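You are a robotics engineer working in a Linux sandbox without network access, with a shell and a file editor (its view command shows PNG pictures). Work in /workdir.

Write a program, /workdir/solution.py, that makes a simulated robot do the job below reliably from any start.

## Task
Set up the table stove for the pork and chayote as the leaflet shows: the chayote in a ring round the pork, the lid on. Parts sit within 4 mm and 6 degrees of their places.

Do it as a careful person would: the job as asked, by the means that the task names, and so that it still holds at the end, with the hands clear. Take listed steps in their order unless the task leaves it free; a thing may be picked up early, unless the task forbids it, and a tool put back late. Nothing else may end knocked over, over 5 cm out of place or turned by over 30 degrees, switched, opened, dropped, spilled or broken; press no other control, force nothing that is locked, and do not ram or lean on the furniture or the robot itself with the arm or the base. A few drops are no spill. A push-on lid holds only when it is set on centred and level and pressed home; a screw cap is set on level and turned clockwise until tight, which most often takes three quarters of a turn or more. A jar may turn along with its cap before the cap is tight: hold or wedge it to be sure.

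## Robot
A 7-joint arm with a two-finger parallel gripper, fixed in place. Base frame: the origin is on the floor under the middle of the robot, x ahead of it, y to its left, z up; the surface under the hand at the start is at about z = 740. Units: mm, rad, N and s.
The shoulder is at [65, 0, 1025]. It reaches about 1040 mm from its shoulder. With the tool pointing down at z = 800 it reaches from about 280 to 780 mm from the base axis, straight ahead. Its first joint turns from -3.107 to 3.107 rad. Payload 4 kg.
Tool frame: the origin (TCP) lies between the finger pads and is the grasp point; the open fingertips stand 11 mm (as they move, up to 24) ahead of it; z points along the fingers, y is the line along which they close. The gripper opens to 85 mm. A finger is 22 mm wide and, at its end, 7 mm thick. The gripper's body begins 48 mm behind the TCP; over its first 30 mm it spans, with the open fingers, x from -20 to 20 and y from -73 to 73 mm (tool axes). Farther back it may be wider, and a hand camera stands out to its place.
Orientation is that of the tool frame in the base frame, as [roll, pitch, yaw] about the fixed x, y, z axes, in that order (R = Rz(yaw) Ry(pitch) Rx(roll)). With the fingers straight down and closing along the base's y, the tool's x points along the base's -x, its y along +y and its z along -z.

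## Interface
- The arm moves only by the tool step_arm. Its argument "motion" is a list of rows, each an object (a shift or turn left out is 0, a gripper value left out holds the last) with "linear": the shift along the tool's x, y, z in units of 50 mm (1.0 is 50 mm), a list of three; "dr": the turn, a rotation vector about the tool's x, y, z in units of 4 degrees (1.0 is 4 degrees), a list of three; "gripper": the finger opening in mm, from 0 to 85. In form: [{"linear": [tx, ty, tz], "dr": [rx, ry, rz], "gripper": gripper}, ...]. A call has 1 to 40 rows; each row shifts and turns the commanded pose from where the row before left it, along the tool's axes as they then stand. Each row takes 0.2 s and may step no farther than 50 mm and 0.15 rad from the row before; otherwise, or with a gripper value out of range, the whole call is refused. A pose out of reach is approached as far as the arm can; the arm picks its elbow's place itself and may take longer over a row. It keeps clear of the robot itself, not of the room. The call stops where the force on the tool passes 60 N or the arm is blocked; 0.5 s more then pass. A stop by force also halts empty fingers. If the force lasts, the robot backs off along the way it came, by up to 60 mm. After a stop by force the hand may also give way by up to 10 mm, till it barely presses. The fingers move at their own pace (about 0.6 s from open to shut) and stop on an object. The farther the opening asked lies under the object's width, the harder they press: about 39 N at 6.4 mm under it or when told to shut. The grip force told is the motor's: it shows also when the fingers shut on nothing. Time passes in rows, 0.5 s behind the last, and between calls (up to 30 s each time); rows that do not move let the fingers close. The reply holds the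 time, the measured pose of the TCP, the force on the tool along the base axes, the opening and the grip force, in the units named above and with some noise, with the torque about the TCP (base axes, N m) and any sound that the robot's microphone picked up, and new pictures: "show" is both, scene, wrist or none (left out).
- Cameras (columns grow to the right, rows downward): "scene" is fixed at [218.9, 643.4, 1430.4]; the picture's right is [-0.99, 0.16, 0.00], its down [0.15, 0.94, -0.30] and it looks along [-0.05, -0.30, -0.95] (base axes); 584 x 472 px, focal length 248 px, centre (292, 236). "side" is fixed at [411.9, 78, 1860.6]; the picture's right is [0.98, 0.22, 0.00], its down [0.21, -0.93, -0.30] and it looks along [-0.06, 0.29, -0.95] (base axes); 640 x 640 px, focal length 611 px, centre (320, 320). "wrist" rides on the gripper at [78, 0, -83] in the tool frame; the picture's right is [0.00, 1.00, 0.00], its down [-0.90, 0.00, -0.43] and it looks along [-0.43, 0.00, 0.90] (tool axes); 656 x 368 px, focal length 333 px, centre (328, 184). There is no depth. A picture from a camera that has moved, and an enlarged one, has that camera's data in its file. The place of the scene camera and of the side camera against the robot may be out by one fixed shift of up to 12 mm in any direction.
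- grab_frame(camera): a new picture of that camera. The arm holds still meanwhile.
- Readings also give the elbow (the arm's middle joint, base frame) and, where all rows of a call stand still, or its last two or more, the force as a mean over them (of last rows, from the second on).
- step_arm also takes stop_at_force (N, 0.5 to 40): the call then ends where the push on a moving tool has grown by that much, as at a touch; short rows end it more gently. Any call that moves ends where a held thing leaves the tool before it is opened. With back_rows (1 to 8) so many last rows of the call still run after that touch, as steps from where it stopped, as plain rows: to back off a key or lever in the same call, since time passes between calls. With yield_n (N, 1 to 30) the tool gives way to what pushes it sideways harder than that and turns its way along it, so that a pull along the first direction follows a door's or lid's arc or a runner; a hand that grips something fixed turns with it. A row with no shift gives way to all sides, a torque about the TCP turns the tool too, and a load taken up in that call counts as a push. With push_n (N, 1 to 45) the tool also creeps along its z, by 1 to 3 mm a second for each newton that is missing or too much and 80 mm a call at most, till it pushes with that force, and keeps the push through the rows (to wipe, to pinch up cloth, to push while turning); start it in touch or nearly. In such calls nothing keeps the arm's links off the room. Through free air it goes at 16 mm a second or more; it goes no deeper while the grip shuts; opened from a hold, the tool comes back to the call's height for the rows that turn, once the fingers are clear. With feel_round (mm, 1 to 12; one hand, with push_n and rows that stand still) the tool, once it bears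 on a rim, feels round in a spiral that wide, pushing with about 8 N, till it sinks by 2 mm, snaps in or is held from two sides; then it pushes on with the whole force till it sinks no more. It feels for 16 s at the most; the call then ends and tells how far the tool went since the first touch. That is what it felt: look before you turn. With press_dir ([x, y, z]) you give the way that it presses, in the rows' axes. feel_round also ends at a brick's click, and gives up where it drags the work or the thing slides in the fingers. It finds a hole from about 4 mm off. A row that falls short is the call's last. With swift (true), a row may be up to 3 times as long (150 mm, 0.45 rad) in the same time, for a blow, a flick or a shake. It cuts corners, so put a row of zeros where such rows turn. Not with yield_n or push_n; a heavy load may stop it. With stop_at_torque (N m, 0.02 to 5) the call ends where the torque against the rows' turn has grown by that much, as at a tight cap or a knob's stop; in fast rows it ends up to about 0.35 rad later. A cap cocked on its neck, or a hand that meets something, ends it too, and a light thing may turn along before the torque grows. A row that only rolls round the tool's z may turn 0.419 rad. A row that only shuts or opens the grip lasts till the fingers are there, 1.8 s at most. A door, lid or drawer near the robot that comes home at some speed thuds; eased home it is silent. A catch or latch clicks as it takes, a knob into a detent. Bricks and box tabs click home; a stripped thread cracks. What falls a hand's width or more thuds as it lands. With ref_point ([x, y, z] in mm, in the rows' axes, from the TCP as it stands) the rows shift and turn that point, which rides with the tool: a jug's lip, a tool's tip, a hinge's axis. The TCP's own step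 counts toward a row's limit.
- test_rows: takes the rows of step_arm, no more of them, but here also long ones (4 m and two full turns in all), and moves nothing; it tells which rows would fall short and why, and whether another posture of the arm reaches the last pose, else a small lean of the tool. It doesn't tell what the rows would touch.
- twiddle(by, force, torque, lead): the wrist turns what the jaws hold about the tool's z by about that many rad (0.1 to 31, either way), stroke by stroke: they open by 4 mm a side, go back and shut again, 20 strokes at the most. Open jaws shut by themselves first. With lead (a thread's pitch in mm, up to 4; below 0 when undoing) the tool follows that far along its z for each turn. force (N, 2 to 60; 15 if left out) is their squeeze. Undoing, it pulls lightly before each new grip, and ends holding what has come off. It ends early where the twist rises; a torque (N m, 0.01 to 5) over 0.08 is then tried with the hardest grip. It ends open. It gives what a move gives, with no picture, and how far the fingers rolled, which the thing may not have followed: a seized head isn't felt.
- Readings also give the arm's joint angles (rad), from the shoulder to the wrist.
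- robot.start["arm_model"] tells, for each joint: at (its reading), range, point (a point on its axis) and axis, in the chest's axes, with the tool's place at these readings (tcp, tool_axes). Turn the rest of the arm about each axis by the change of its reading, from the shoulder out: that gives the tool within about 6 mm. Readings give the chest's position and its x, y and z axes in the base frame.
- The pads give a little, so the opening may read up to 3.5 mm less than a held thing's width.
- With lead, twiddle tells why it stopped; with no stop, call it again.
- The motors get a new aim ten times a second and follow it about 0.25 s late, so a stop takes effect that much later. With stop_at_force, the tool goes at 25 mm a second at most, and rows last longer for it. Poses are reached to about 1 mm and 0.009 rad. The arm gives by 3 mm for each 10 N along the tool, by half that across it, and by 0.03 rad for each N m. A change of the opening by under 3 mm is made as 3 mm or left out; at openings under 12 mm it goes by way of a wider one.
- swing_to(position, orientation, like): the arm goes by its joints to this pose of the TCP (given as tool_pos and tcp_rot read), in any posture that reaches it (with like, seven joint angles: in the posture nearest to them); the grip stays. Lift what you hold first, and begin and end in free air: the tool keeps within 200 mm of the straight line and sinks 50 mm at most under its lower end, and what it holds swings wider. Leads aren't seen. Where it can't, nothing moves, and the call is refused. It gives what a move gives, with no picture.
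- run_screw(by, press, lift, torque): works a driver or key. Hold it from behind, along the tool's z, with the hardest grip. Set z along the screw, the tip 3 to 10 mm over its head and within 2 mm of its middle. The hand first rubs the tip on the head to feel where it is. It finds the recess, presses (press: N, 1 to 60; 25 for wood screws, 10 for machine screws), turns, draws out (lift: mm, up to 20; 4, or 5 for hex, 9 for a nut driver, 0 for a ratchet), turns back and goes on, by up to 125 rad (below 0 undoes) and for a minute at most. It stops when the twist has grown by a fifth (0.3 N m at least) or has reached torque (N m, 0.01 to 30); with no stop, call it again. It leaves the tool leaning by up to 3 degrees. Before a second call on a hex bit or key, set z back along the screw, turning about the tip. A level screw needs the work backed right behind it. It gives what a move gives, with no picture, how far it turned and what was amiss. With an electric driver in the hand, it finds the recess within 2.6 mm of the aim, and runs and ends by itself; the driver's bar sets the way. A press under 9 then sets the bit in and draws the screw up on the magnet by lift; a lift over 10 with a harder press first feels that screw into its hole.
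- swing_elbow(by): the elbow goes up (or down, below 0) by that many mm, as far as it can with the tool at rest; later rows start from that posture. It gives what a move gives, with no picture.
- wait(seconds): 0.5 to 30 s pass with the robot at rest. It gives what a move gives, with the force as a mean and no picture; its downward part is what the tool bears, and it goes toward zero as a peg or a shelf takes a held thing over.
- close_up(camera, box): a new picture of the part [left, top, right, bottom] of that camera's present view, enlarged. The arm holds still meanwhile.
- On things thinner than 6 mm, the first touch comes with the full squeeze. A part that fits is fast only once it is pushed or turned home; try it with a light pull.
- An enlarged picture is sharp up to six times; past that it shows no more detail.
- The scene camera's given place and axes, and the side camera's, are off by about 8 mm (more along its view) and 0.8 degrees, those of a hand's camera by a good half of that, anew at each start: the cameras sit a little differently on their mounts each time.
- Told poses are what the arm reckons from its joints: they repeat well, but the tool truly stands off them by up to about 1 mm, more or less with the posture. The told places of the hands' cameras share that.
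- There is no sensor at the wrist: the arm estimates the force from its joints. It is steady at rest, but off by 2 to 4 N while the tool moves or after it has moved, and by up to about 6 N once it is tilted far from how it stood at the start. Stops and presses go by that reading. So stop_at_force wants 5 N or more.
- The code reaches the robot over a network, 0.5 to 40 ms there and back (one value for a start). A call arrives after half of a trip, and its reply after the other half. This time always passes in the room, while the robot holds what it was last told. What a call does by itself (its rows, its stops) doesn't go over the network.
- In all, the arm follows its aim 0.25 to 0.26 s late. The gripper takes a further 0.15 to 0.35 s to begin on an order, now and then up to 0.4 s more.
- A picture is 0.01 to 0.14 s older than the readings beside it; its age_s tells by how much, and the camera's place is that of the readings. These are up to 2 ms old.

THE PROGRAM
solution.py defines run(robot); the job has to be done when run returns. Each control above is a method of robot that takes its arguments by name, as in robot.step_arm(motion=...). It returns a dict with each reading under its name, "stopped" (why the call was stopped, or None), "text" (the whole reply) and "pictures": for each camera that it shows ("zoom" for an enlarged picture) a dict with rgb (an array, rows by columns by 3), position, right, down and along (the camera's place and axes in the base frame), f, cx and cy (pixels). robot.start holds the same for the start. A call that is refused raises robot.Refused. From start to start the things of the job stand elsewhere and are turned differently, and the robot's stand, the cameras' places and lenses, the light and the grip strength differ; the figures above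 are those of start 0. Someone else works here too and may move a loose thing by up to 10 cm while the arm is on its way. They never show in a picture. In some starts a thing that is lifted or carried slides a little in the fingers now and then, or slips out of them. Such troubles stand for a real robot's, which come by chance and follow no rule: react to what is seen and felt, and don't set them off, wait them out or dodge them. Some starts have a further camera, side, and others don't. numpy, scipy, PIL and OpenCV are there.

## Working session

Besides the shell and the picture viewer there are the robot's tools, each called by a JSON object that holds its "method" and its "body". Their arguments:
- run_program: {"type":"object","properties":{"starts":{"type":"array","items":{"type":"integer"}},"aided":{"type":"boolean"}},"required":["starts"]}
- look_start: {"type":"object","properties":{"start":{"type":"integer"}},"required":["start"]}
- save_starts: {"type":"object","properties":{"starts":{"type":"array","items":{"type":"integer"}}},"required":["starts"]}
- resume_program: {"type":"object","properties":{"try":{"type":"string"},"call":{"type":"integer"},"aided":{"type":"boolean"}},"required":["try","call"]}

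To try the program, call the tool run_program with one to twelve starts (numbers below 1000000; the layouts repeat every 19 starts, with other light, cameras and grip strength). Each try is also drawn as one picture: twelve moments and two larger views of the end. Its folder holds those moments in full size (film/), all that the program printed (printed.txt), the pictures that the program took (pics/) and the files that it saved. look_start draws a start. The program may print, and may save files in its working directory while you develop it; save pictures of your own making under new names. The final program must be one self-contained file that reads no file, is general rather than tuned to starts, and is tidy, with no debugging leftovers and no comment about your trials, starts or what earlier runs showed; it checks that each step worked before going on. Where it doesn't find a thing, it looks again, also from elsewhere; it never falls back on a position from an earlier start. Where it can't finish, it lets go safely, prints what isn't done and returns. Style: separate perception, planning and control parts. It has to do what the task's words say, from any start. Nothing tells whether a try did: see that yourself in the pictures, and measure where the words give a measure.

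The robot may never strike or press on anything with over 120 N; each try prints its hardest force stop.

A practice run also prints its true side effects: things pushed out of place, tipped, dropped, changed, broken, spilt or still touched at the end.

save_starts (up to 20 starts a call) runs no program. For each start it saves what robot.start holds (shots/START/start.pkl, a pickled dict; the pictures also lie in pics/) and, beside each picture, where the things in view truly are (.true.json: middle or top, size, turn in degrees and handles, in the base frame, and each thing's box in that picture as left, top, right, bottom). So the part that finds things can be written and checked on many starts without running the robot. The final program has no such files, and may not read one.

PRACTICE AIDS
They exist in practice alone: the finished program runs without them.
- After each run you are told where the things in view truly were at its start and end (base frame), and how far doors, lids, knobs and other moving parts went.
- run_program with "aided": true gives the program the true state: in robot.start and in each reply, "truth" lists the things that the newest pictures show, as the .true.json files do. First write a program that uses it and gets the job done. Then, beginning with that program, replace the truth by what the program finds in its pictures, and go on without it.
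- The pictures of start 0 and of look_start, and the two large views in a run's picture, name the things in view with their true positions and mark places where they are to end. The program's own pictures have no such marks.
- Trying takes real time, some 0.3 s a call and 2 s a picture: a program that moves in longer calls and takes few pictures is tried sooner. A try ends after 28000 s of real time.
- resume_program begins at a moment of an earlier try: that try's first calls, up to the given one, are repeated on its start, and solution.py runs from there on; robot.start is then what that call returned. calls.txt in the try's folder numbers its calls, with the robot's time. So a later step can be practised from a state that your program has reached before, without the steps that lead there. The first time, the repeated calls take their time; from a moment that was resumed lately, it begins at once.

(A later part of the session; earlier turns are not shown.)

{"method": "run_program", "body": {"starts": [38,41,42,44,47,49,50,51,55,56], "aided": true}}

```text
start 38: the program ran to its end; ended at 1363 s after 721 calls; force stops 0; side effects: none; picture: runs/019_start38/film.png
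truly, at the start (base frame, mm): table stove middle [347.0, 575.0, 784.0], turned -40.0 degrees; gas cartridge middle [48.0, 615.0, 783.0], turned -45.0 degrees; cartridge cover middle [572.0, 73.0, 777.0], turned -29.0 degrees; stove pan support middle [434.0, 199.0, 771.0], turned 28.0 degrees; brass burner head middle [684.0, 215.0, 758.0], turned 13.0 degrees; small deep pan middle [26.0, 804.0, 781.0], turned -45.0 degrees; raw chayote piece middle [149.0, 562.0, 764.0], turned -48.0 degrees; raw chayote piece middle [95.0, 488.0, 764.0], turned 53.0 degrees; raw chayote piece middle [175.0, 499.0, 764.0], turned 37.0 degrees; raw chayote piece middle [130.0, 453.0, 764.0], turned 45.0 degrees; raw chayote piece middle [209.0, 464.0, 764.0], turned 53.0 degrees; raw chayote piece middle [164.0, 419.0, 764.0], turned 37.0 degrees; raw chayote piece middle [244.0, 429.0, 764.0], turned 45.0 degrees; raw chayote piece middle [339.0, 334.0, 762.0], turned -40.0 degrees; pork collar piece middle [276.0, 382.0, 759.0], turned 80.0 degrees; pork collar piece middle [225.0, 333.0, 759.0], turned 152.0 degrees
truly, at the end (base frame, mm): table stove middle [347.0, 575.0, 784.0], turned -40.0 degrees; cartridge cover middle [423.0, 520.0, 806.0], turned -40.0 degrees; stove pan support middle [314.0, 614.0, 831.0], turned 50.0 degrees; brass burner head middle [314.0, 613.0, 828.0], turned 46.0 degrees; small deep pan middle [246.0, 614.0, 883.0], turned -90.0 degrees; raw chayote piece middle [357.0, 665.0, 871.0], turned 140.0 degrees; raw chayote piece middle [306.0, 682.0, 871.0], turned -175.0 degrees; raw chayote piece middle [319.0, 547.0, 871.0], turned 4.0 degrees; raw chayote piece middle [380.0, 619.0, 871.0], turned 94.0 degrees; raw chayote piece middle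 [271.0, 562.0, 871.0], turned -41.0 degrees; raw chayote piece middle [263.0, 656.0, 871.0], turned -132.0 degrees; raw chayote piece middle [365.0, 570.0, 871.0], turned 50.0 degrees; raw chayote piece middle [247.0, 606.0, 871.0], turned -86.0 degrees; pork collar piece middle [330.0, 634.0, 866.0], turned 139.0 degrees; pork collar piece middle [322.0, 588.0, 866.0], turned 19.0 degrees; pork collar piece middle [287.0, 619.0, 866.0], turned -100.0 degrees

start 41: the program ran to its end; ended at 1277 s after 659 calls; force stops 0; side effects: none; picture: runs/019_start41/film.png
truly, at the start (base frame, mm): table stove middle [568.0, 111.0, 784.0], turned -90.0 degrees; gas cartridge middle [361.0, 369.0, 783.0], turned -86.0 degrees; cartridge cover middle [451.0, -411.0, 779.0], turned -174.0 degrees; stove pan support middle [355.0, -161.0, 771.0], turned -89.0 degrees; brass burner head middle [587.0, -409.0, 756.0], turned 59.0 degrees; small deep pan middle [469.0, 525.0, 781.0], turned -86.0 degrees; raw chayote piece middle [360.0, 232.0, 764.0], turned 1.0 degrees; raw chayote piece middle [296.0, 231.0, 764.0], turned 9.0 degrees; raw chayote piece middle [382.0, 164.0, 764.0], turned 94.0 degrees; raw chayote piece middle [297.0, 182.0, 764.0], turned 2.0 degrees; raw chayote piece middle [370.0, -51.0, 764.0], turned -170.0 degrees; raw chayote piece middle [298.0, 133.0, 764.0], turned -6.0 degrees; raw chayote piece middle [364.0, 86.0, 764.0], turned 2.0 degrees; raw chayote piece middle [300.0, 84.0, 764.0], turned 9.0 degrees; pork collar piece middle [364.0, 37.0, 759.0], turned -7.0 degrees; pork collar piece middle [300.0, 35.0, 759.0], turned 2.0 degrees
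truly, at the end (base frame, mm): table stove middle [568.0, 111.0, 784.0], turned -90.0 degrees; gas cartridge middle [575.0, 16.0, 785.0], turned -90.0 degrees; cartridge cover middle [575.0, 17.0, 806.0], turned -91.0 degrees; stove pan support middle [576.0, 161.0, 831.0], turned 0.0 degrees; brass burner head middle [576.0, 161.0, 828.0], turned 146.0 degrees; small deep pan middle [534.0, 213.0, 883.0], turned -140.0 degrees; raw chayote piece middle [625.0, 207.0, 871.0], turned 134.0 degrees; raw chayote piece middle [577.0, 95.0, 871.0], turned -1.0 degrees; raw chayote piece middle [576.0, 227.0, 871.0], turned 178.0 degrees; raw chayote piece middle [530.0, 208.0, 871.0], turned -137.0 degrees; raw chayote piece middle [644.0, 160.0, 871.0], turned 90.0 degrees; raw chayote piece middle [623.0, 113.0, 871.0], turned 44.0 degrees; raw chayote piece middle [511.0, 161.0, 871.0], turned -92.0 degrees; raw chayote piece middle [529.0, 113.0, 871.0], turned -47.0 degrees; pork collar piece middle [604.0, 160.0, 866.0], turned 89.0 degrees; pork collar piece middle [563.0, 138.0, 866.0], turned -31.0 degrees

start 42: the program ran to its end; ended at 1268 s after 623 calls; force stops 0; side effects: none; picture: runs/019_start42/film.png
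truly, at the start (base frame, mm): table stove middle [350.0, 491.0, 784.0], turned -44.0 degrees; gas cartridge middle [161.0, 588.0, 783.0], turned -49.0 degrees; cartridge cover middle [554.0, 52.0, 782.0], turned -45.0 degrees; stove pan support middle [392.0, 141.0, 771.0], turned 78.0 degrees; brass burner head middle [788.0, 213.0, 758.0], turned -85.0 degrees; small deep pan middle [26.0, 733.0, 781.0], turned -45.0 degrees; raw chayote piece middle [140.0, 462.0, 764.0], turned 45.0 degrees; raw chayote piece middle [95.0, 417.0, 764.0], turned 53.0 degrees; raw chayote piece middle [175.0, 428.0, 764.0], turned 37.0 degrees; raw chayote piece middle [130.0, 383.0, 764.0], turned 45.0 degrees; raw chayote piece middle [209.0, 393.0, 764.0], turned 53.0 degrees; raw chayote piece middle [256.0, 226.0, 764.0], turned 102.0 degrees; raw chayote piece middle [244.0, 359.0, 764.0], turned 45.0 degrees; raw chayote piece middle [158.0, 318.0, 764.0], turned -135.0 degrees; pork collar piece middle [278.0, 324.0, 759.0], turned 37.0 degrees; pork collar piece middle [222.0, 302.0, 759.0], turned 157.0 degrees
truly, at the end (base frame, mm): table stove middle [350.0, 491.0, 784.0], turned -44.0 degrees; gas cartridge middle [425.0, 429.0, 785.0], turned -44.0 degrees; cartridge cover middle [423.0, 432.0, 806.0], turned -44.0 degrees; stove pan support middle [318.0, 532.0, 831.0], turned 136.0 degrees; brass burner head middle [319.0, 532.0, 828.0], turned -54.0 degrees; small deep pan middle [253.0, 536.0, 883.0], turned -94.0 degrees; raw chayote piece middle [253.0, 530.0, 871.0], turned -90.0 degrees; raw chayote piece middle [387.0, 534.0, 871.0], turned 90.0 degrees; raw chayote piece middle [321.0, 465.0, 871.0], turned -1.0 degrees; raw chayote piece middle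 [271.0, 577.0, 871.0], turned -136.0 degrees; raw chayote piece middle [274.0, 483.0, 871.0], turned -46.0 degrees; raw chayote piece middle [366.0, 581.0, 871.0], turned 135.0 degrees; raw chayote piece middle [368.0, 485.0, 871.0], turned 46.0 degrees; raw chayote piece middle [319.0, 599.0, 871.0], turned 179.0 degrees; pork collar piece middle [338.0, 551.0, 866.0], turned 134.0 degrees; pork collar piece middle [327.0, 507.0, 866.0], turned 14.0 degrees

start 44: the program ran to its end; ended at 1281 s after 637 calls; force stops 0; side effects: none; picture: runs/019_start44/film.png
truly, at the start (base frame, mm): table stove middle [372.0, 494.0, 784.0], turned -43.0 degrees; gas cartridge middle [28.0, 543.0, 783.0], turned -43.0 degrees; cartridge cover middle [556.0, 18.0, 782.0], turned -48.0 degrees; stove pan support middle [417.0, 149.0, 771.0], turned -48.0 degrees; brass burner head middle [735.0, 173.0, 758.0], turned -116.0 degrees; small deep pan middle [1.0, 731.0, 781.0], turned -43.0 degrees; raw chayote piece middle [138.0, 458.0, 764.0], turned 46.0 degrees; raw chayote piece middle [68.0, 408.0, 764.0], turned -117.0 degrees; raw chayote piece middle [174.0, 425.0, 764.0], turned 38.0 degrees; raw chayote piece middle [129.0, 378.0, 764.0], turned 46.0 degrees; raw chayote piece middle [209.0, 391.0, 764.0], turned 54.0 degrees; raw chayote piece middle [165.0, 345.0, 764.0], turned 38.0 degrees; raw chayote piece middle [244.0, 357.0, 764.0], turned 47.0 degrees; raw chayote piece middle [208.0, 256.0, 764.0], turned 179.0 degrees; pork collar piece middle [279.0, 323.0, 759.0], turned 38.0 degrees; pork collar piece middle [342.0, 292.0, 759.0], turned -42.0 degrees
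truly, at the end (base frame, mm): table stove middle [372.0, 494.0, 784.0], turned -43.0 degrees; gas cartridge middle [447.0, 434.0, 785.0], turned -43.0 degrees; cartridge cover middle [446.0, 435.0, 806.0], turned -43.0 degrees; stove pan support middle [342.0, 534.0, 831.0], turned 47.0 degrees; brass burner head middle [341.0, 533.0, 828.0], turned -55.0 degrees; small deep pan middle [275.0, 537.0, 883.0], turned -94.0 degrees; raw chayote piece middle [296.0, 483.0, 871.0], turned -43.0 degrees; raw chayote piece middle [294.0, 578.0, 871.0], turned -135.0 degrees; raw chayote piece middle [276.0, 532.0, 871.0], turned -90.0 degrees; raw chayote piece middle [339.0, 600.0, 871.0], turned -180.0 degrees; raw chayote piece middle [345.0, 466.0, 871.0], turned 1.0 degrees; raw chayote piece middle [410.0, 537.0, 871.0], turned 92.0 degrees; raw chayote piece middle [392.0, 487.0, 871.0], turned 46.0 degrees; raw chayote piece middle [389.0, 584.0, 871.0], turned 135.0 degrees; pork collar piece middle [362.0, 553.0, 866.0], turned 136.0 degrees; pork collar piece middle [316.0, 539.0, 866.0], turned -104.0 degrees

start 47: the program ran to its end; ended at 1382 s after 659 calls; force stops 0; side effects: none; picture: runs/019_start47/film.png
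truly, at the start (base frame, mm): table stove middle [352.0, 582.0, 784.0], turned -43.0 degrees; gas cartridge middle [30.0, 614.0, 783.0], turned -44.0 degrees; cartridge cover middle [548.0, 101.0, 782.0], turned -46.0 degrees; stove pan support middle [399.0, 201.0, 771.0], turned -124.0 degrees; brass burner head middle [731.0, 278.0, 758.0], turned -14.0 degrees; small deep pan middle [6.0, 803.0, 781.0], turned -44.0 degrees; raw chayote piece middle [140.0, 533.0, 764.0], turned 45.0 degrees; raw chayote piece middle [107.0, 448.0, 764.0], turned -94.0 degrees; raw chayote piece middle [175.0, 499.0, 764.0], turned 37.0 degrees; raw chayote piece middle [278.0, 302.0, 764.0], turned -111.0 degrees; raw chayote piece middle [209.0, 464.0, 764.0], turned 53.0 degrees; raw chayote piece middle [164.0, 419.0, 764.0], turned 37.0 degrees; raw chayote piece middle [244.0, 429.0, 764.0], turned 45.0 degrees; raw chayote piece middle [199.0, 384.0, 764.0], turned 53.0 degrees; pork collar piece middle [278.0, 394.0, 759.0], turned 37.0 degrees; pork collar piece middle [222.0, 333.0, 759.0], turned -117.0 degrees
truly, at the end (base frame, mm): table stove middle [352.0, 582.0, 784.0], turned -43.0 degrees; gas cartridge middle [426.0, 521.0, 785.0], turned -43.0 degrees; cartridge cover middle [426.0, 523.0, 806.0], turned -44.0 degrees; stove pan support middle [321.0, 623.0, 831.0], turned -43.0 degrees; brass burner head middle [321.0, 622.0, 828.0], turned 17.0 degrees; small deep pan middle [254.0, 624.0, 883.0], turned -94.0 degrees; raw chayote piece middle [255.0, 619.0, 871.0], turned -88.0 degrees; raw chayote piece middle [274.0, 666.0, 871.0], turned -136.0 degrees; raw chayote piece middle [371.0, 574.0, 871.0], turned 46.0 degrees; raw chayote piece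 middle [319.0, 687.0, 871.0], turned 179.0 degrees; raw chayote piece middle [323.0, 554.0, 871.0], turned 0.0 degrees; raw chayote piece middle [367.0, 670.0, 871.0], turned 134.0 degrees; raw chayote piece middle [276.0, 574.0, 871.0], turned -46.0 degrees; raw chayote piece middle [388.0, 624.0, 871.0], turned 92.0 degrees; pork collar piece middle [294.0, 628.0, 866.0], turned -105.0 degrees; pork collar piece middle [340.0, 641.0, 866.0], turned 136.0 degrees

start 49: the program ran to its end; ended at 1239 s after 596 calls; force stops 0; side effects: none; picture: runs/019_start49/film.png
truly, at the start (base frame, mm): table stove middle [404.0, 580.0, 784.0], turned -53.0 degrees; gas cartridge middle [86.0, 616.0, 783.0], turned -47.0 degrees; cartridge cover middle [653.0, 70.0, 778.0], turned -84.0 degrees; stove pan support middle [465.0, 202.0, 771.0], turned 165.0 degrees; brass burner head middle [796.0, 210.0, 757.0], turned 45.0 degrees; small deep pan middle [69.0, 805.0, 781.0], turned -47.0 degrees; raw chayote piece middle [211.0, 533.0, 764.0], turned 45.0 degrees; raw chayote piece middle [140.0, 472.0, 764.0], turned 113.0 degrees; raw chayote piece middle [246.0, 499.0, 764.0], turned 37.0 degrees; raw chayote piece middle [200.0, 453.0, 764.0], turned 45.0 degrees; raw chayote piece middle [280.0, 464.0, 764.0], turned 53.0 degrees; raw chayote piece middle [235.0, 419.0, 764.0], turned 37.0 degrees; raw chayote piece middle [351.0, 418.0, 764.0], turned 126.0 degrees; raw chayote piece middle [269.0, 384.0, 764.0], turned 53.0 degrees; pork collar piece middle [340.0, 297.0, 759.0], turned -30.0 degrees; pork collar piece middle [304.0, 349.0, 759.0], turned 45.0 degrees
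truly, at the end (base frame, mm): table stove middle [404.0, 581.0, 784.0], turned -52.0 degrees; gas cartridge middle [468.0, 510.0, 785.0], turned -52.0 degrees; cartridge cover middle [467.0, 511.0, 806.0], turned -52.0 degrees; stove pan support middle [380.0, 624.0, 831.0], turned -143.0 degrees; brass burner head middle [380.0, 625.0, 828.0], turned -169.0 degrees; small deep pan middle [313.0, 641.0, 883.0], turned -103.0 degrees; raw chayote piece middle [371.0, 558.0, 871.0], turned -8.0 degrees; raw chayote piece middle [432.0, 665.0, 871.0], turned 125.0 degrees; raw chayote piece middle [311.0, 633.0, 871.0], turned -97.0 degrees; raw chayote piece middle [389.0, 692.0, 871.0], turned 171.0 degrees; raw chayote piece middle [326.0, 584.0, 871.0], turned -52.0 degrees; raw chayote piece middle [340.0, 679.0, 871.0], turned -144.0 degrees; raw chayote piece middle [445.0, 617.0, 871.0], turned 81.0 degrees; raw chayote piece middle [421.0, 572.0, 871.0], turned 39.0 degrees; pork collar piece middle [353.0, 635.0, 866.0], turned -113.0 degrees; pork collar piece middle [383.0, 598.0, 866.0], turned 6.0 degrees

start 50: the program ran to its end; ended at 1232 s after 613 calls; force stops 0; side effects: none; picture: runs/019_start50/film.png
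truly, at the start (base frame, mm): table stove middle [393.0, 471.0, 784.0], turned -46.0 degrees; gas cartridge middle [66.0, 508.0, 783.0], turned -46.0 degrees; cartridge cover middle [629.0, -44.0, 780.0], turned 112.0 degrees; stove pan support middle [443.0, 139.0, 771.0], turned -45.0 degrees; brass burner head middle [810.0, 214.0, 758.0], turned -123.0 degrees; small deep pan middle [49.0, 697.0, 781.0], turned -46.0 degrees; raw chayote piece middle [167.0, 420.0, 764.0], turned 50.0 degrees; raw chayote piece middle [127.0, 370.0, 764.0], turned 58.0 degrees; raw chayote piece middle [205.0, 388.0, 764.0], turned 42.0 degrees; raw chayote piece middle [164.0, 339.0, 764.0], turned 50.0 degrees; raw chayote piece middle [242.0, 357.0, 764.0], turned 58.0 degrees; raw chayote piece middle [202.0, 308.0, 764.0], turned 42.0 degrees; raw chayote piece middle [339.0, 310.0, 764.0], turned 147.0 degrees; raw chayote piece middle [239.0, 277.0, 764.0], turned 58.0 degrees; pork collar piece middle [314.0, 210.0, 759.0], turned -82.0 degrees; pork collar piece middle [277.0, 245.0, 759.0], turned 51.0 degrees
truly, at the end (base frame, mm): table stove middle [393.0, 471.0, 784.0], turned -46.0 degrees; gas cartridge middle [464.0, 406.0, 785.0], turned -46.0 degrees; cartridge cover middle [463.0, 409.0, 806.0], turned -46.0 degrees; stove pan support middle [365.0, 512.0, 831.0], turned 43.0 degrees; brass burner head middle [364.0, 512.0, 828.0], turned -95.0 degrees; small deep pan middle [296.0, 519.0, 883.0], turned -96.0 degrees; raw chayote piece middle [319.0, 560.0, 871.0], turned -138.0 degrees; raw chayote piece middle [366.0, 579.0, 871.0], turned 177.0 degrees; raw chayote piece middle [297.0, 513.0, 871.0], turned -92.0 degrees; raw chayote piece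 middle [410.0, 464.0, 871.0], turned 42.0 degrees; raw chayote piece middle [316.0, 466.0, 871.0], turned -48.0 degrees; raw chayote piece middle [363.0, 445.0, 871.0], turned -2.0 degrees; raw chayote piece middle [411.0, 559.0, 871.0], turned 133.0 degrees; raw chayote piece middle [430.0, 511.0, 871.0], turned 87.0 degrees; pork collar piece middle [337.0, 520.0, 866.0], turned -107.0 degrees; pork collar piece middle [383.0, 530.0, 866.0], turned 134.0 degrees

start 51: the program ran to its end; ended at 1463 s after 735 calls; force stops 0; side effects: none; picture: runs/019_start51/film.png
truly, at the start (base frame, mm): table stove middle [324.0, 534.0, 784.0], turned -44.0 degrees; gas cartridge middle [-21.0, 581.0, 783.0], turned -50.0 degrees; cartridge cover middle [573.0, 34.0, 779.0], turned 140.0 degrees; stove pan support middle [368.0, 168.0, 771.0], turned 120.0 degrees; brass burner head middle [732.0, 230.0, 758.0], turned -41.0 degrees; small deep pan middle [-28.0, 770.0, 781.0], turned -50.0 degrees; raw chayote piece middle [114.0, 520.0, 764.0], turned 30.0 degrees; raw chayote piece middle [60.0, 452.0, 764.0], turned 53.0 degrees; raw chayote piece middle [140.0, 463.0, 764.0], turned 37.0 degrees; raw chayote piece middle [94.0, 418.0, 764.0], turned 45.0 degrees; raw chayote piece middle [174.0, 429.0, 764.0], turned 53.0 degrees; raw chayote piece middle [129.0, 383.0, 764.0], turned 37.0 degrees; raw chayote piece middle [209.0, 394.0, 764.0], turned 45.0 degrees; raw chayote piece middle [163.0, 349.0, 764.0], turned 53.0 degrees; pork collar piece middle [294.0, 328.0, 759.0], turned 20.0 degrees; pork collar piece middle [198.0, 314.0, 759.0], turned 45.0 degrees
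truly, at the end (base frame, mm): table stove middle [324.0, 534.0, 784.0], turned -44.0 degrees; gas cartridge middle [397.0, 472.0, 785.0], turned -44.0 degrees; cartridge cover middle [397.0, 474.0, 806.0], turned -44.0 degrees; stove pan support middle [293.0, 574.0, 831.0], turned -134.0 degrees; brass burner head middle [293.0, 574.0, 828.0], turned -16.0 degrees; small deep pan middle [226.0, 578.0, 883.0], turned -95.0 degrees; raw chayote piece middle [246.0, 526.0, 871.0], turned -47.0 degrees; raw chayote piece middle [341.0, 622.0, 871.0], turned 135.0 degrees; raw chayote piece middle [292.0, 639.0, 871.0], turned 178.0 degrees; raw chayote piece middle [359.0, 575.0, 871.0], turned 88.0 degrees; raw chayote piece middle [226.0, 572.0, 871.0], turned -91.0 degrees; raw chayote piece middle [245.0, 618.0, 871.0], turned -136.0 degrees; raw chayote piece middle [294.0, 507.0, 871.0], turned -1.0 degrees; raw chayote piece middle [341.0, 526.0, 871.0], turned 44.0 degrees; pork collar piece middle [301.0, 547.0, 866.0], turned 15.0 degrees; pork collar piece middle [313.0, 593.0, 866.0], turned 135.0 degrees

start 55: the program ran to its end; ended at 1293 s after 631 calls; force stops 0; side effects: none; picture: runs/019_start55/film.png
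truly, at the start (base frame, mm): table stove middle [567.0, 95.0, 784.0], turned -90.0 degrees; gas cartridge middle [344.0, 366.0, 783.0], turned -93.0 degrees; cartridge cover middle [380.0, -377.0, 782.0], turned -89.0 degrees; stove pan support middle [360.0, -230.0, 771.0], turned -180.0 degrees; brass burner head middle [613.0, -414.0, 757.0], turned -161.0 degrees; small deep pan middle [468.0, 510.0, 781.0], turned -93.0 degrees; raw chayote piece middle [376.0, 228.0, 764.0], turned 0.0 degrees; raw chayote piece middle [311.0, 241.0, 764.0], turned 145.0 degrees; raw chayote piece middle [376.0, 179.0, 764.0], turned -8.0 degrees; raw chayote piece middle [312.0, 179.0, 764.0], turned 0.0 degrees; raw chayote piece middle [376.0, 130.0, 764.0], turned 8.0 degrees; raw chayote piece middle [312.0, 130.0, 764.0], turned -8.0 degrees; raw chayote piece middle [376.0, 81.0, 764.0], turned 0.0 degrees; raw chayote piece middle [309.0, 18.0, 764.0], turned -42.0 degrees; pork collar piece middle [376.0, 32.0, 759.0], turned -8.0 degrees; pork collar piece middle [308.0, -44.0, 759.0], turned 90.0 degrees
truly, at the end (base frame, mm): table stove middle [567.0, 95.0, 784.0], turned -90.0 degrees; gas cartridge middle [573.0, 0.0, 785.0], turned -90.0 degrees; cartridge cover middle [574.0, 2.0, 806.0], turned -90.0 degrees; stove pan support middle [574.0, 146.0, 831.0], turned -90.0 degrees; brass burner head middle [574.0, 145.0, 828.0], turned -176.0 degrees; small deep pan middle [531.0, 198.0, 883.0], turned -140.0 degrees; raw chayote piece middle [622.0, 193.0, 871.0], turned 133.0 degrees; raw chayote piece middle [528.0, 192.0, 871.0], turned -137.0 degrees; raw chayote piece middle [574.0, 211.0, 871.0], turned 179.0 degrees; raw chayote piece middle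 [575.0, 79.0, 871.0], turned -2.0 degrees; raw chayote piece middle [529.0, 98.0, 871.0], turned -47.0 degrees; raw chayote piece middle [622.0, 99.0, 871.0], turned 44.0 degrees; raw chayote piece middle [506.0, 145.0, 871.0], turned -90.0 degrees; raw chayote piece middle [641.0, 146.0, 871.0], turned 89.0 degrees; pork collar piece middle [603.0, 146.0, 866.0], turned 89.0 degrees; pork collar piece middle [562.0, 122.0, 866.0], turned -30.0 degrees

start 56: the program ran to its end; ended at 1367 s after 645 calls; force stops 0; side effects: none; picture: runs/019_start56/film.png
truly, at the start (base frame, mm): table stove middle [354.0, 540.0, 784.0], turned -48.0 degrees; gas cartridge middle [57.0, 592.0, 783.0], turned -46.0 degrees; cartridge cover middle [739.0, 153.0, 779.0], turned -126.0 degrees; stove pan support middle [443.0, 209.0, 771.0], turned -45.0 degrees; brass burner head middle [786.0, 286.0, 758.0], turned 41.0 degrees; small deep pan middle [22.0, 786.0, 781.0], turned -46.0 degrees; raw chayote piece middle [176.0, 498.0, 764.0], turned 45.0 degrees; raw chayote piece middle [88.0, 430.0, 759.0], turned 139.0 degrees; raw chayote piece middle [210.0, 463.0, 764.0], turned 37.0 degrees; raw chayote piece middle [165.0, 418.0, 764.0], turned 45.0 degrees; raw chayote piece middle [245.0, 429.0, 764.0], turned 53.0 degrees; raw chayote piece middle [200.0, 383.0, 764.0], turned 37.0 degrees; raw chayote piece middle [279.0, 394.0, 764.0], turned 45.0 degrees; raw chayote piece middle [219.0, 299.0, 759.0], turned 141.0 degrees; pork collar piece middle [314.0, 359.0, 759.0], turned 37.0 degrees; pork collar piece middle [305.0, 258.0, 759.0], turned -22.0 degrees
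truly, at the end (base frame, mm): table stove middle [354.0, 540.0, 784.0], turned -48.0 degrees; gas cartridge middle [423.0, 474.0, 785.0], turned -48.0 degrees; cartridge cover middle [422.0, 476.0, 806.0], turned -48.0 degrees; stove pan support middle [326.0, 583.0, 831.0], turned 41.0 degrees; brass burner head middle [326.0, 582.0, 828.0], turned 67.0 degrees; small deep pan middle [260.0, 591.0, 883.0], turned -98.0 degrees; raw chayote piece middle [282.0, 632.0, 871.0], turned -141.0 degrees; raw chayote piece middle [259.0, 586.0, 871.0], turned -94.0 degrees; raw chayote piece middle [322.0, 515.0, 871.0], turned -6.0 degrees; raw chayote piece middle [376.0, 626.0, 871.0], turned 130.0 degrees; raw chayote piece middle [371.0, 532.0, 871.0], turned 41.0 degrees; raw chayote piece middle [331.0, 648.0, 871.0], turned 175.0 degrees; raw chayote piece middle [395.0, 579.0, 871.0], turned 87.0 degrees; raw chayote piece middle [276.0, 537.0, 871.0], turned -49.0 degrees; pork collar piece middle [348.0, 600.0, 866.0], turned 131.0 degrees; pork collar piece middle [332.0, 555.0, 866.0], turned 11.0 degrees
```

```bash
cd /workdir/dev && python rep.py 019 2>&1 | tail -150
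```

```text
== 019_start38
cart:1.4/0.1 cove:0.5/0.1 supp:1.3/0.1 head:0.4/0.0 pan:0.8/0.0 chay:3.3/0.1 0.7/1.1 2.7/0.5 2.8/0.3 2.0/0.5 1.6/0.8 1.8/2.8 0.4/0.1 2.7/0.1 1.5/0.3 2.1/0.1 1.2/0.2 pork:0.6/1.1 0.5/0.5 0.4/0.2 lid:1.6/0.0
#223 !! staged True chayote piece [434.6 199.3 764.2] y120.1 t0.3
#675 !! glimpse none
#675 !! transfer raised Moved() None None None
#683 !! inspect LOST lid [6] [565.6 370.4 749.9] y0.0 t0.0 
#683 !! search lid [565.6 370.4 749.9]
#716 END t 1362.7 cpu 162 pics 245
   TRUE worst: idge 1.3/0 over 0.3/0 port 1.7/0 head 0.9/0 pan 1.5/0 yote 2.4/2 pork 1.0/1 | reach events 4
== 019_start41
cart:0.9/0.0 cove:0.4/0.3 supp:0.4/0.1 head:0.8/0.0 pan:1.8/0.0 chay:0.7/0.3 1.7/0.5 1.6/0.5 2.9/1.1 2.2/0.7 2.1/0.2 2.8/1.4 2.2/1.0 3.2/0.8 0.6/1.5 2.5/1.3 pork:0.5/1.2 0.6/1.5 0.9/0.8 lid:1.4/0.6
#658 END t 1277.5 cpu 159 pics 223
   TRUE worst: idge 1.4/0 over 0.5/1 port 1.0/0 head 1.0/0 pan 2.4/0 yote 3.7/2 pork 2.2/1 | reach events 0
== 019_start42
cart:1.6/0.0 cove:0.7/0.0 supp:0.7/0.3 head:0.5/0.0 pan:1.3/0.3 chay:1.4/0.3 0.3/2.9 1.5/0.2 1.6/0.6 1.1/0.6 1.0/0.2 1.3/0.2 2.8/2.2 2.3/0.9 pork:1.1/1.4 0.1/0.4 1.5/1.4 lid:1.4/0.5
#620 END t 1267.5 cpu 161 pics 199
   TRUE worst: idge 1.8/0 over 1.3/0 port 1.5/0 head 1.2/0 pan 1.5/0 yote 2.3/2 pork 2.3/2 | reach events 8
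== 019_start44
cart:0.4/0.4 cove:0.3/0.0 supp:1.3/0.0 head:0.3/0.0 pan:2.0/0.3 chay:1.6/1.2 1.5/0.6 1.2/0.9 1.6/0.9 0.5/0.4 2.4/0.3 1.2/0.5 0.3/0.8 pork:1.2/0.3 0.1/0.3 0.5/0.4 lid:1.5/0.5
#124 !! transfer raised Moved() None None None
#132 !! inspect LOST cartridge cover [28] [556.4 18.6 749.9] y-48.4 t0.0 ERR [ 36.4 -26.2 -0.1] yaw -1.4 tilt 0/0
#132 !! search cartridge cover [556.4 18.6 749.9]
#595 !! transfer raised Slipped() stopped in row 7: the held thing left the tool; the commanded pose is now the measured one 0.0 2
#598 !! search lid [582.3 264.9 863.4]
#631 END t 1281.0 cpu 173 pics 210
   TRUE worst: idge 1.3/0 over 0.9/0 port 2.0/0 head 0.8/0 pan 2.3/1 yote 3.6/2 pork 3.4/1 | reach events 7
== 019_start47
cart:0.6/0.0 cove:1.1/0.0 supp:1.0/0.1 head:0.4/0.0 pan:2.0/0.2 chay:1.6/1.6 1.9/0.9 3.5/2.1 2.1/0.9 3.7/1.5 2.5/1.6 0.6/0.5 1.5/0.6 1.4/0.6 2.2/1.2 pork:0.4/0.5 0.8/0.8 0.5/0.3 lid:1.6/0.4
#658 END t 1382.0 cpu 172 pics 214
   TRUE worst: idge 0.3/0 over 0.9/1 port 1.9/0 head 1.1/0 pan 2.2/1 yote 3.6/3 pork 1.4/2 | reach events 2
== 019_start49
cart:1.9/0.0 cove:0.9/0.1 supp:1.7/0.2 head:1.0/0.0 pan:1.4/0.4 chay:2.3/2.4 0.4/1.0 1.8/0.6 0.9/0.6 1.2/1.5 1.1/1.2 0.5/0.0 0.9/0.9 pork:1.4/0.5 1.8/0.1 0.2/1.2 lid:1.0/0.0
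#596 END t 1239.1 cpu 184 pics 196
   TRUE worst: idge 1.0/0 over 0.6/0 port 1.5/1 head 1.3/0 pan 1.1/1 yote 3.1/3 pork 0.7/2 | reach events 2
== 019_start50
cart:1.1/0.2 cove:1.0/0.0 supp:1.0/0.4 head:0.7/0.0 pan:0.7/0.2 chay:1.3/0.0 1.0/1.0 2.0/1.6 2.1/1.4 2.5/2.8 2.0/2.3 1.5/0.2 1.4/0.7 1.7/0.9 pork:0.2/0.3 1.5/0.6 1.8/0.3 lid:1.3/0.5
#610 END t 1232.3 cpu 160 pics 200
   TRUE worst: idge 0.1/0 over 0.4/0 port 1.7/1 head 0.7/0 pan 0.2/0 yote 2.8/2 pork 0.8/1 | reach events 5
== 019_start51
cart:1.1/0.2 cove:1.1/0.0 supp:0.7/0.2 head:0.8/0.0 pan:2.8/1.2 2.6/0.0 1.4/0.4 chay:2.8/0.3 0.8/0.3 1.6/4.9 1.5/0.9 2.2/1.2 1.2/1.4 1.5/1.3 1.8/0.9 3.9/1.3 2.7/1.8 2.0/1.7 pork:1.3/0.6 0.9/0.9 0.5/0.4 lid:0.7/0.0
#720 END t 1462.5 cpu 210 pics 240
   TRUE worst: idge 0.4/0 over 0.9/0 port 0.3/0 head 0.3/0 pan 1.7/1 yote 2.9/3 pork 1.4/1 | reach events 16
== 019_start55
cart:0.4/0.2 cove:0.6/0.1 supp:0.8/0.2 head:0.9/0.0 pan:1.8/0.3 chay:1.5/1.4 1.3/1.2 2.8/0.9 2.0/0.2 2.2/1.3 2.1/2.2 2.3/1.7 2.0/1.7 0.9/0.6 pork:1.1/1.4 0.7/1.8 0.8/0.5 lid:1.1/0.0
#133 !! transfer raised Slipped() stopped in row 18: the held thing left the tool; the commanded pose is now the measured one 0.0 
#136 !! search cartridge cover [549.9 -67.6 927.8]
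#631 END t 1293.0 cpu 170 pics 210
   TRUE worst: idge 1.0/0 over 0.5/0 port 1.0/0 head 0.0/0 pan 1.3/0 yote 3.0/2 pork 2.2/1 | reach events 0
== 019_start56
cart:0.9/0.4 cove:0.7/0.1 supp:1.2/0.9 head:0.6/0.0 pan:1.9/0.3 chay:1.4/1.4 3.0/0.2 1.7/1.0 0.6/0.9 1.2/2.1 2.4/0.7 0.9/0.4 1.6/2.4 0.5/0.3 pork:1.0/1.0 1.3/0.4 0.7/0.3 lid:0.7/0.0
#155 !! glimpse none
#155 !! transfer raised Moved() None None None
#643 END t 1367.0 cpu 176 pics 207
   TRUE worst: idge 1.4/0 over 0.8/0 port 1.2/1 head 0.3/0 pan 1.1/0 yote 2.2/3 pork 2.2/1 | reach events 3
```

```bash
cd /workdir/dev && wc -l src/*.py
```

```text
  178 src/1_geometry.py
  190 src/2_models.py
  485 src/3_perception.py
  417 src/4_planning.py
  468 src/5_control.py
  180 src/6_job.py
 1918 total
```

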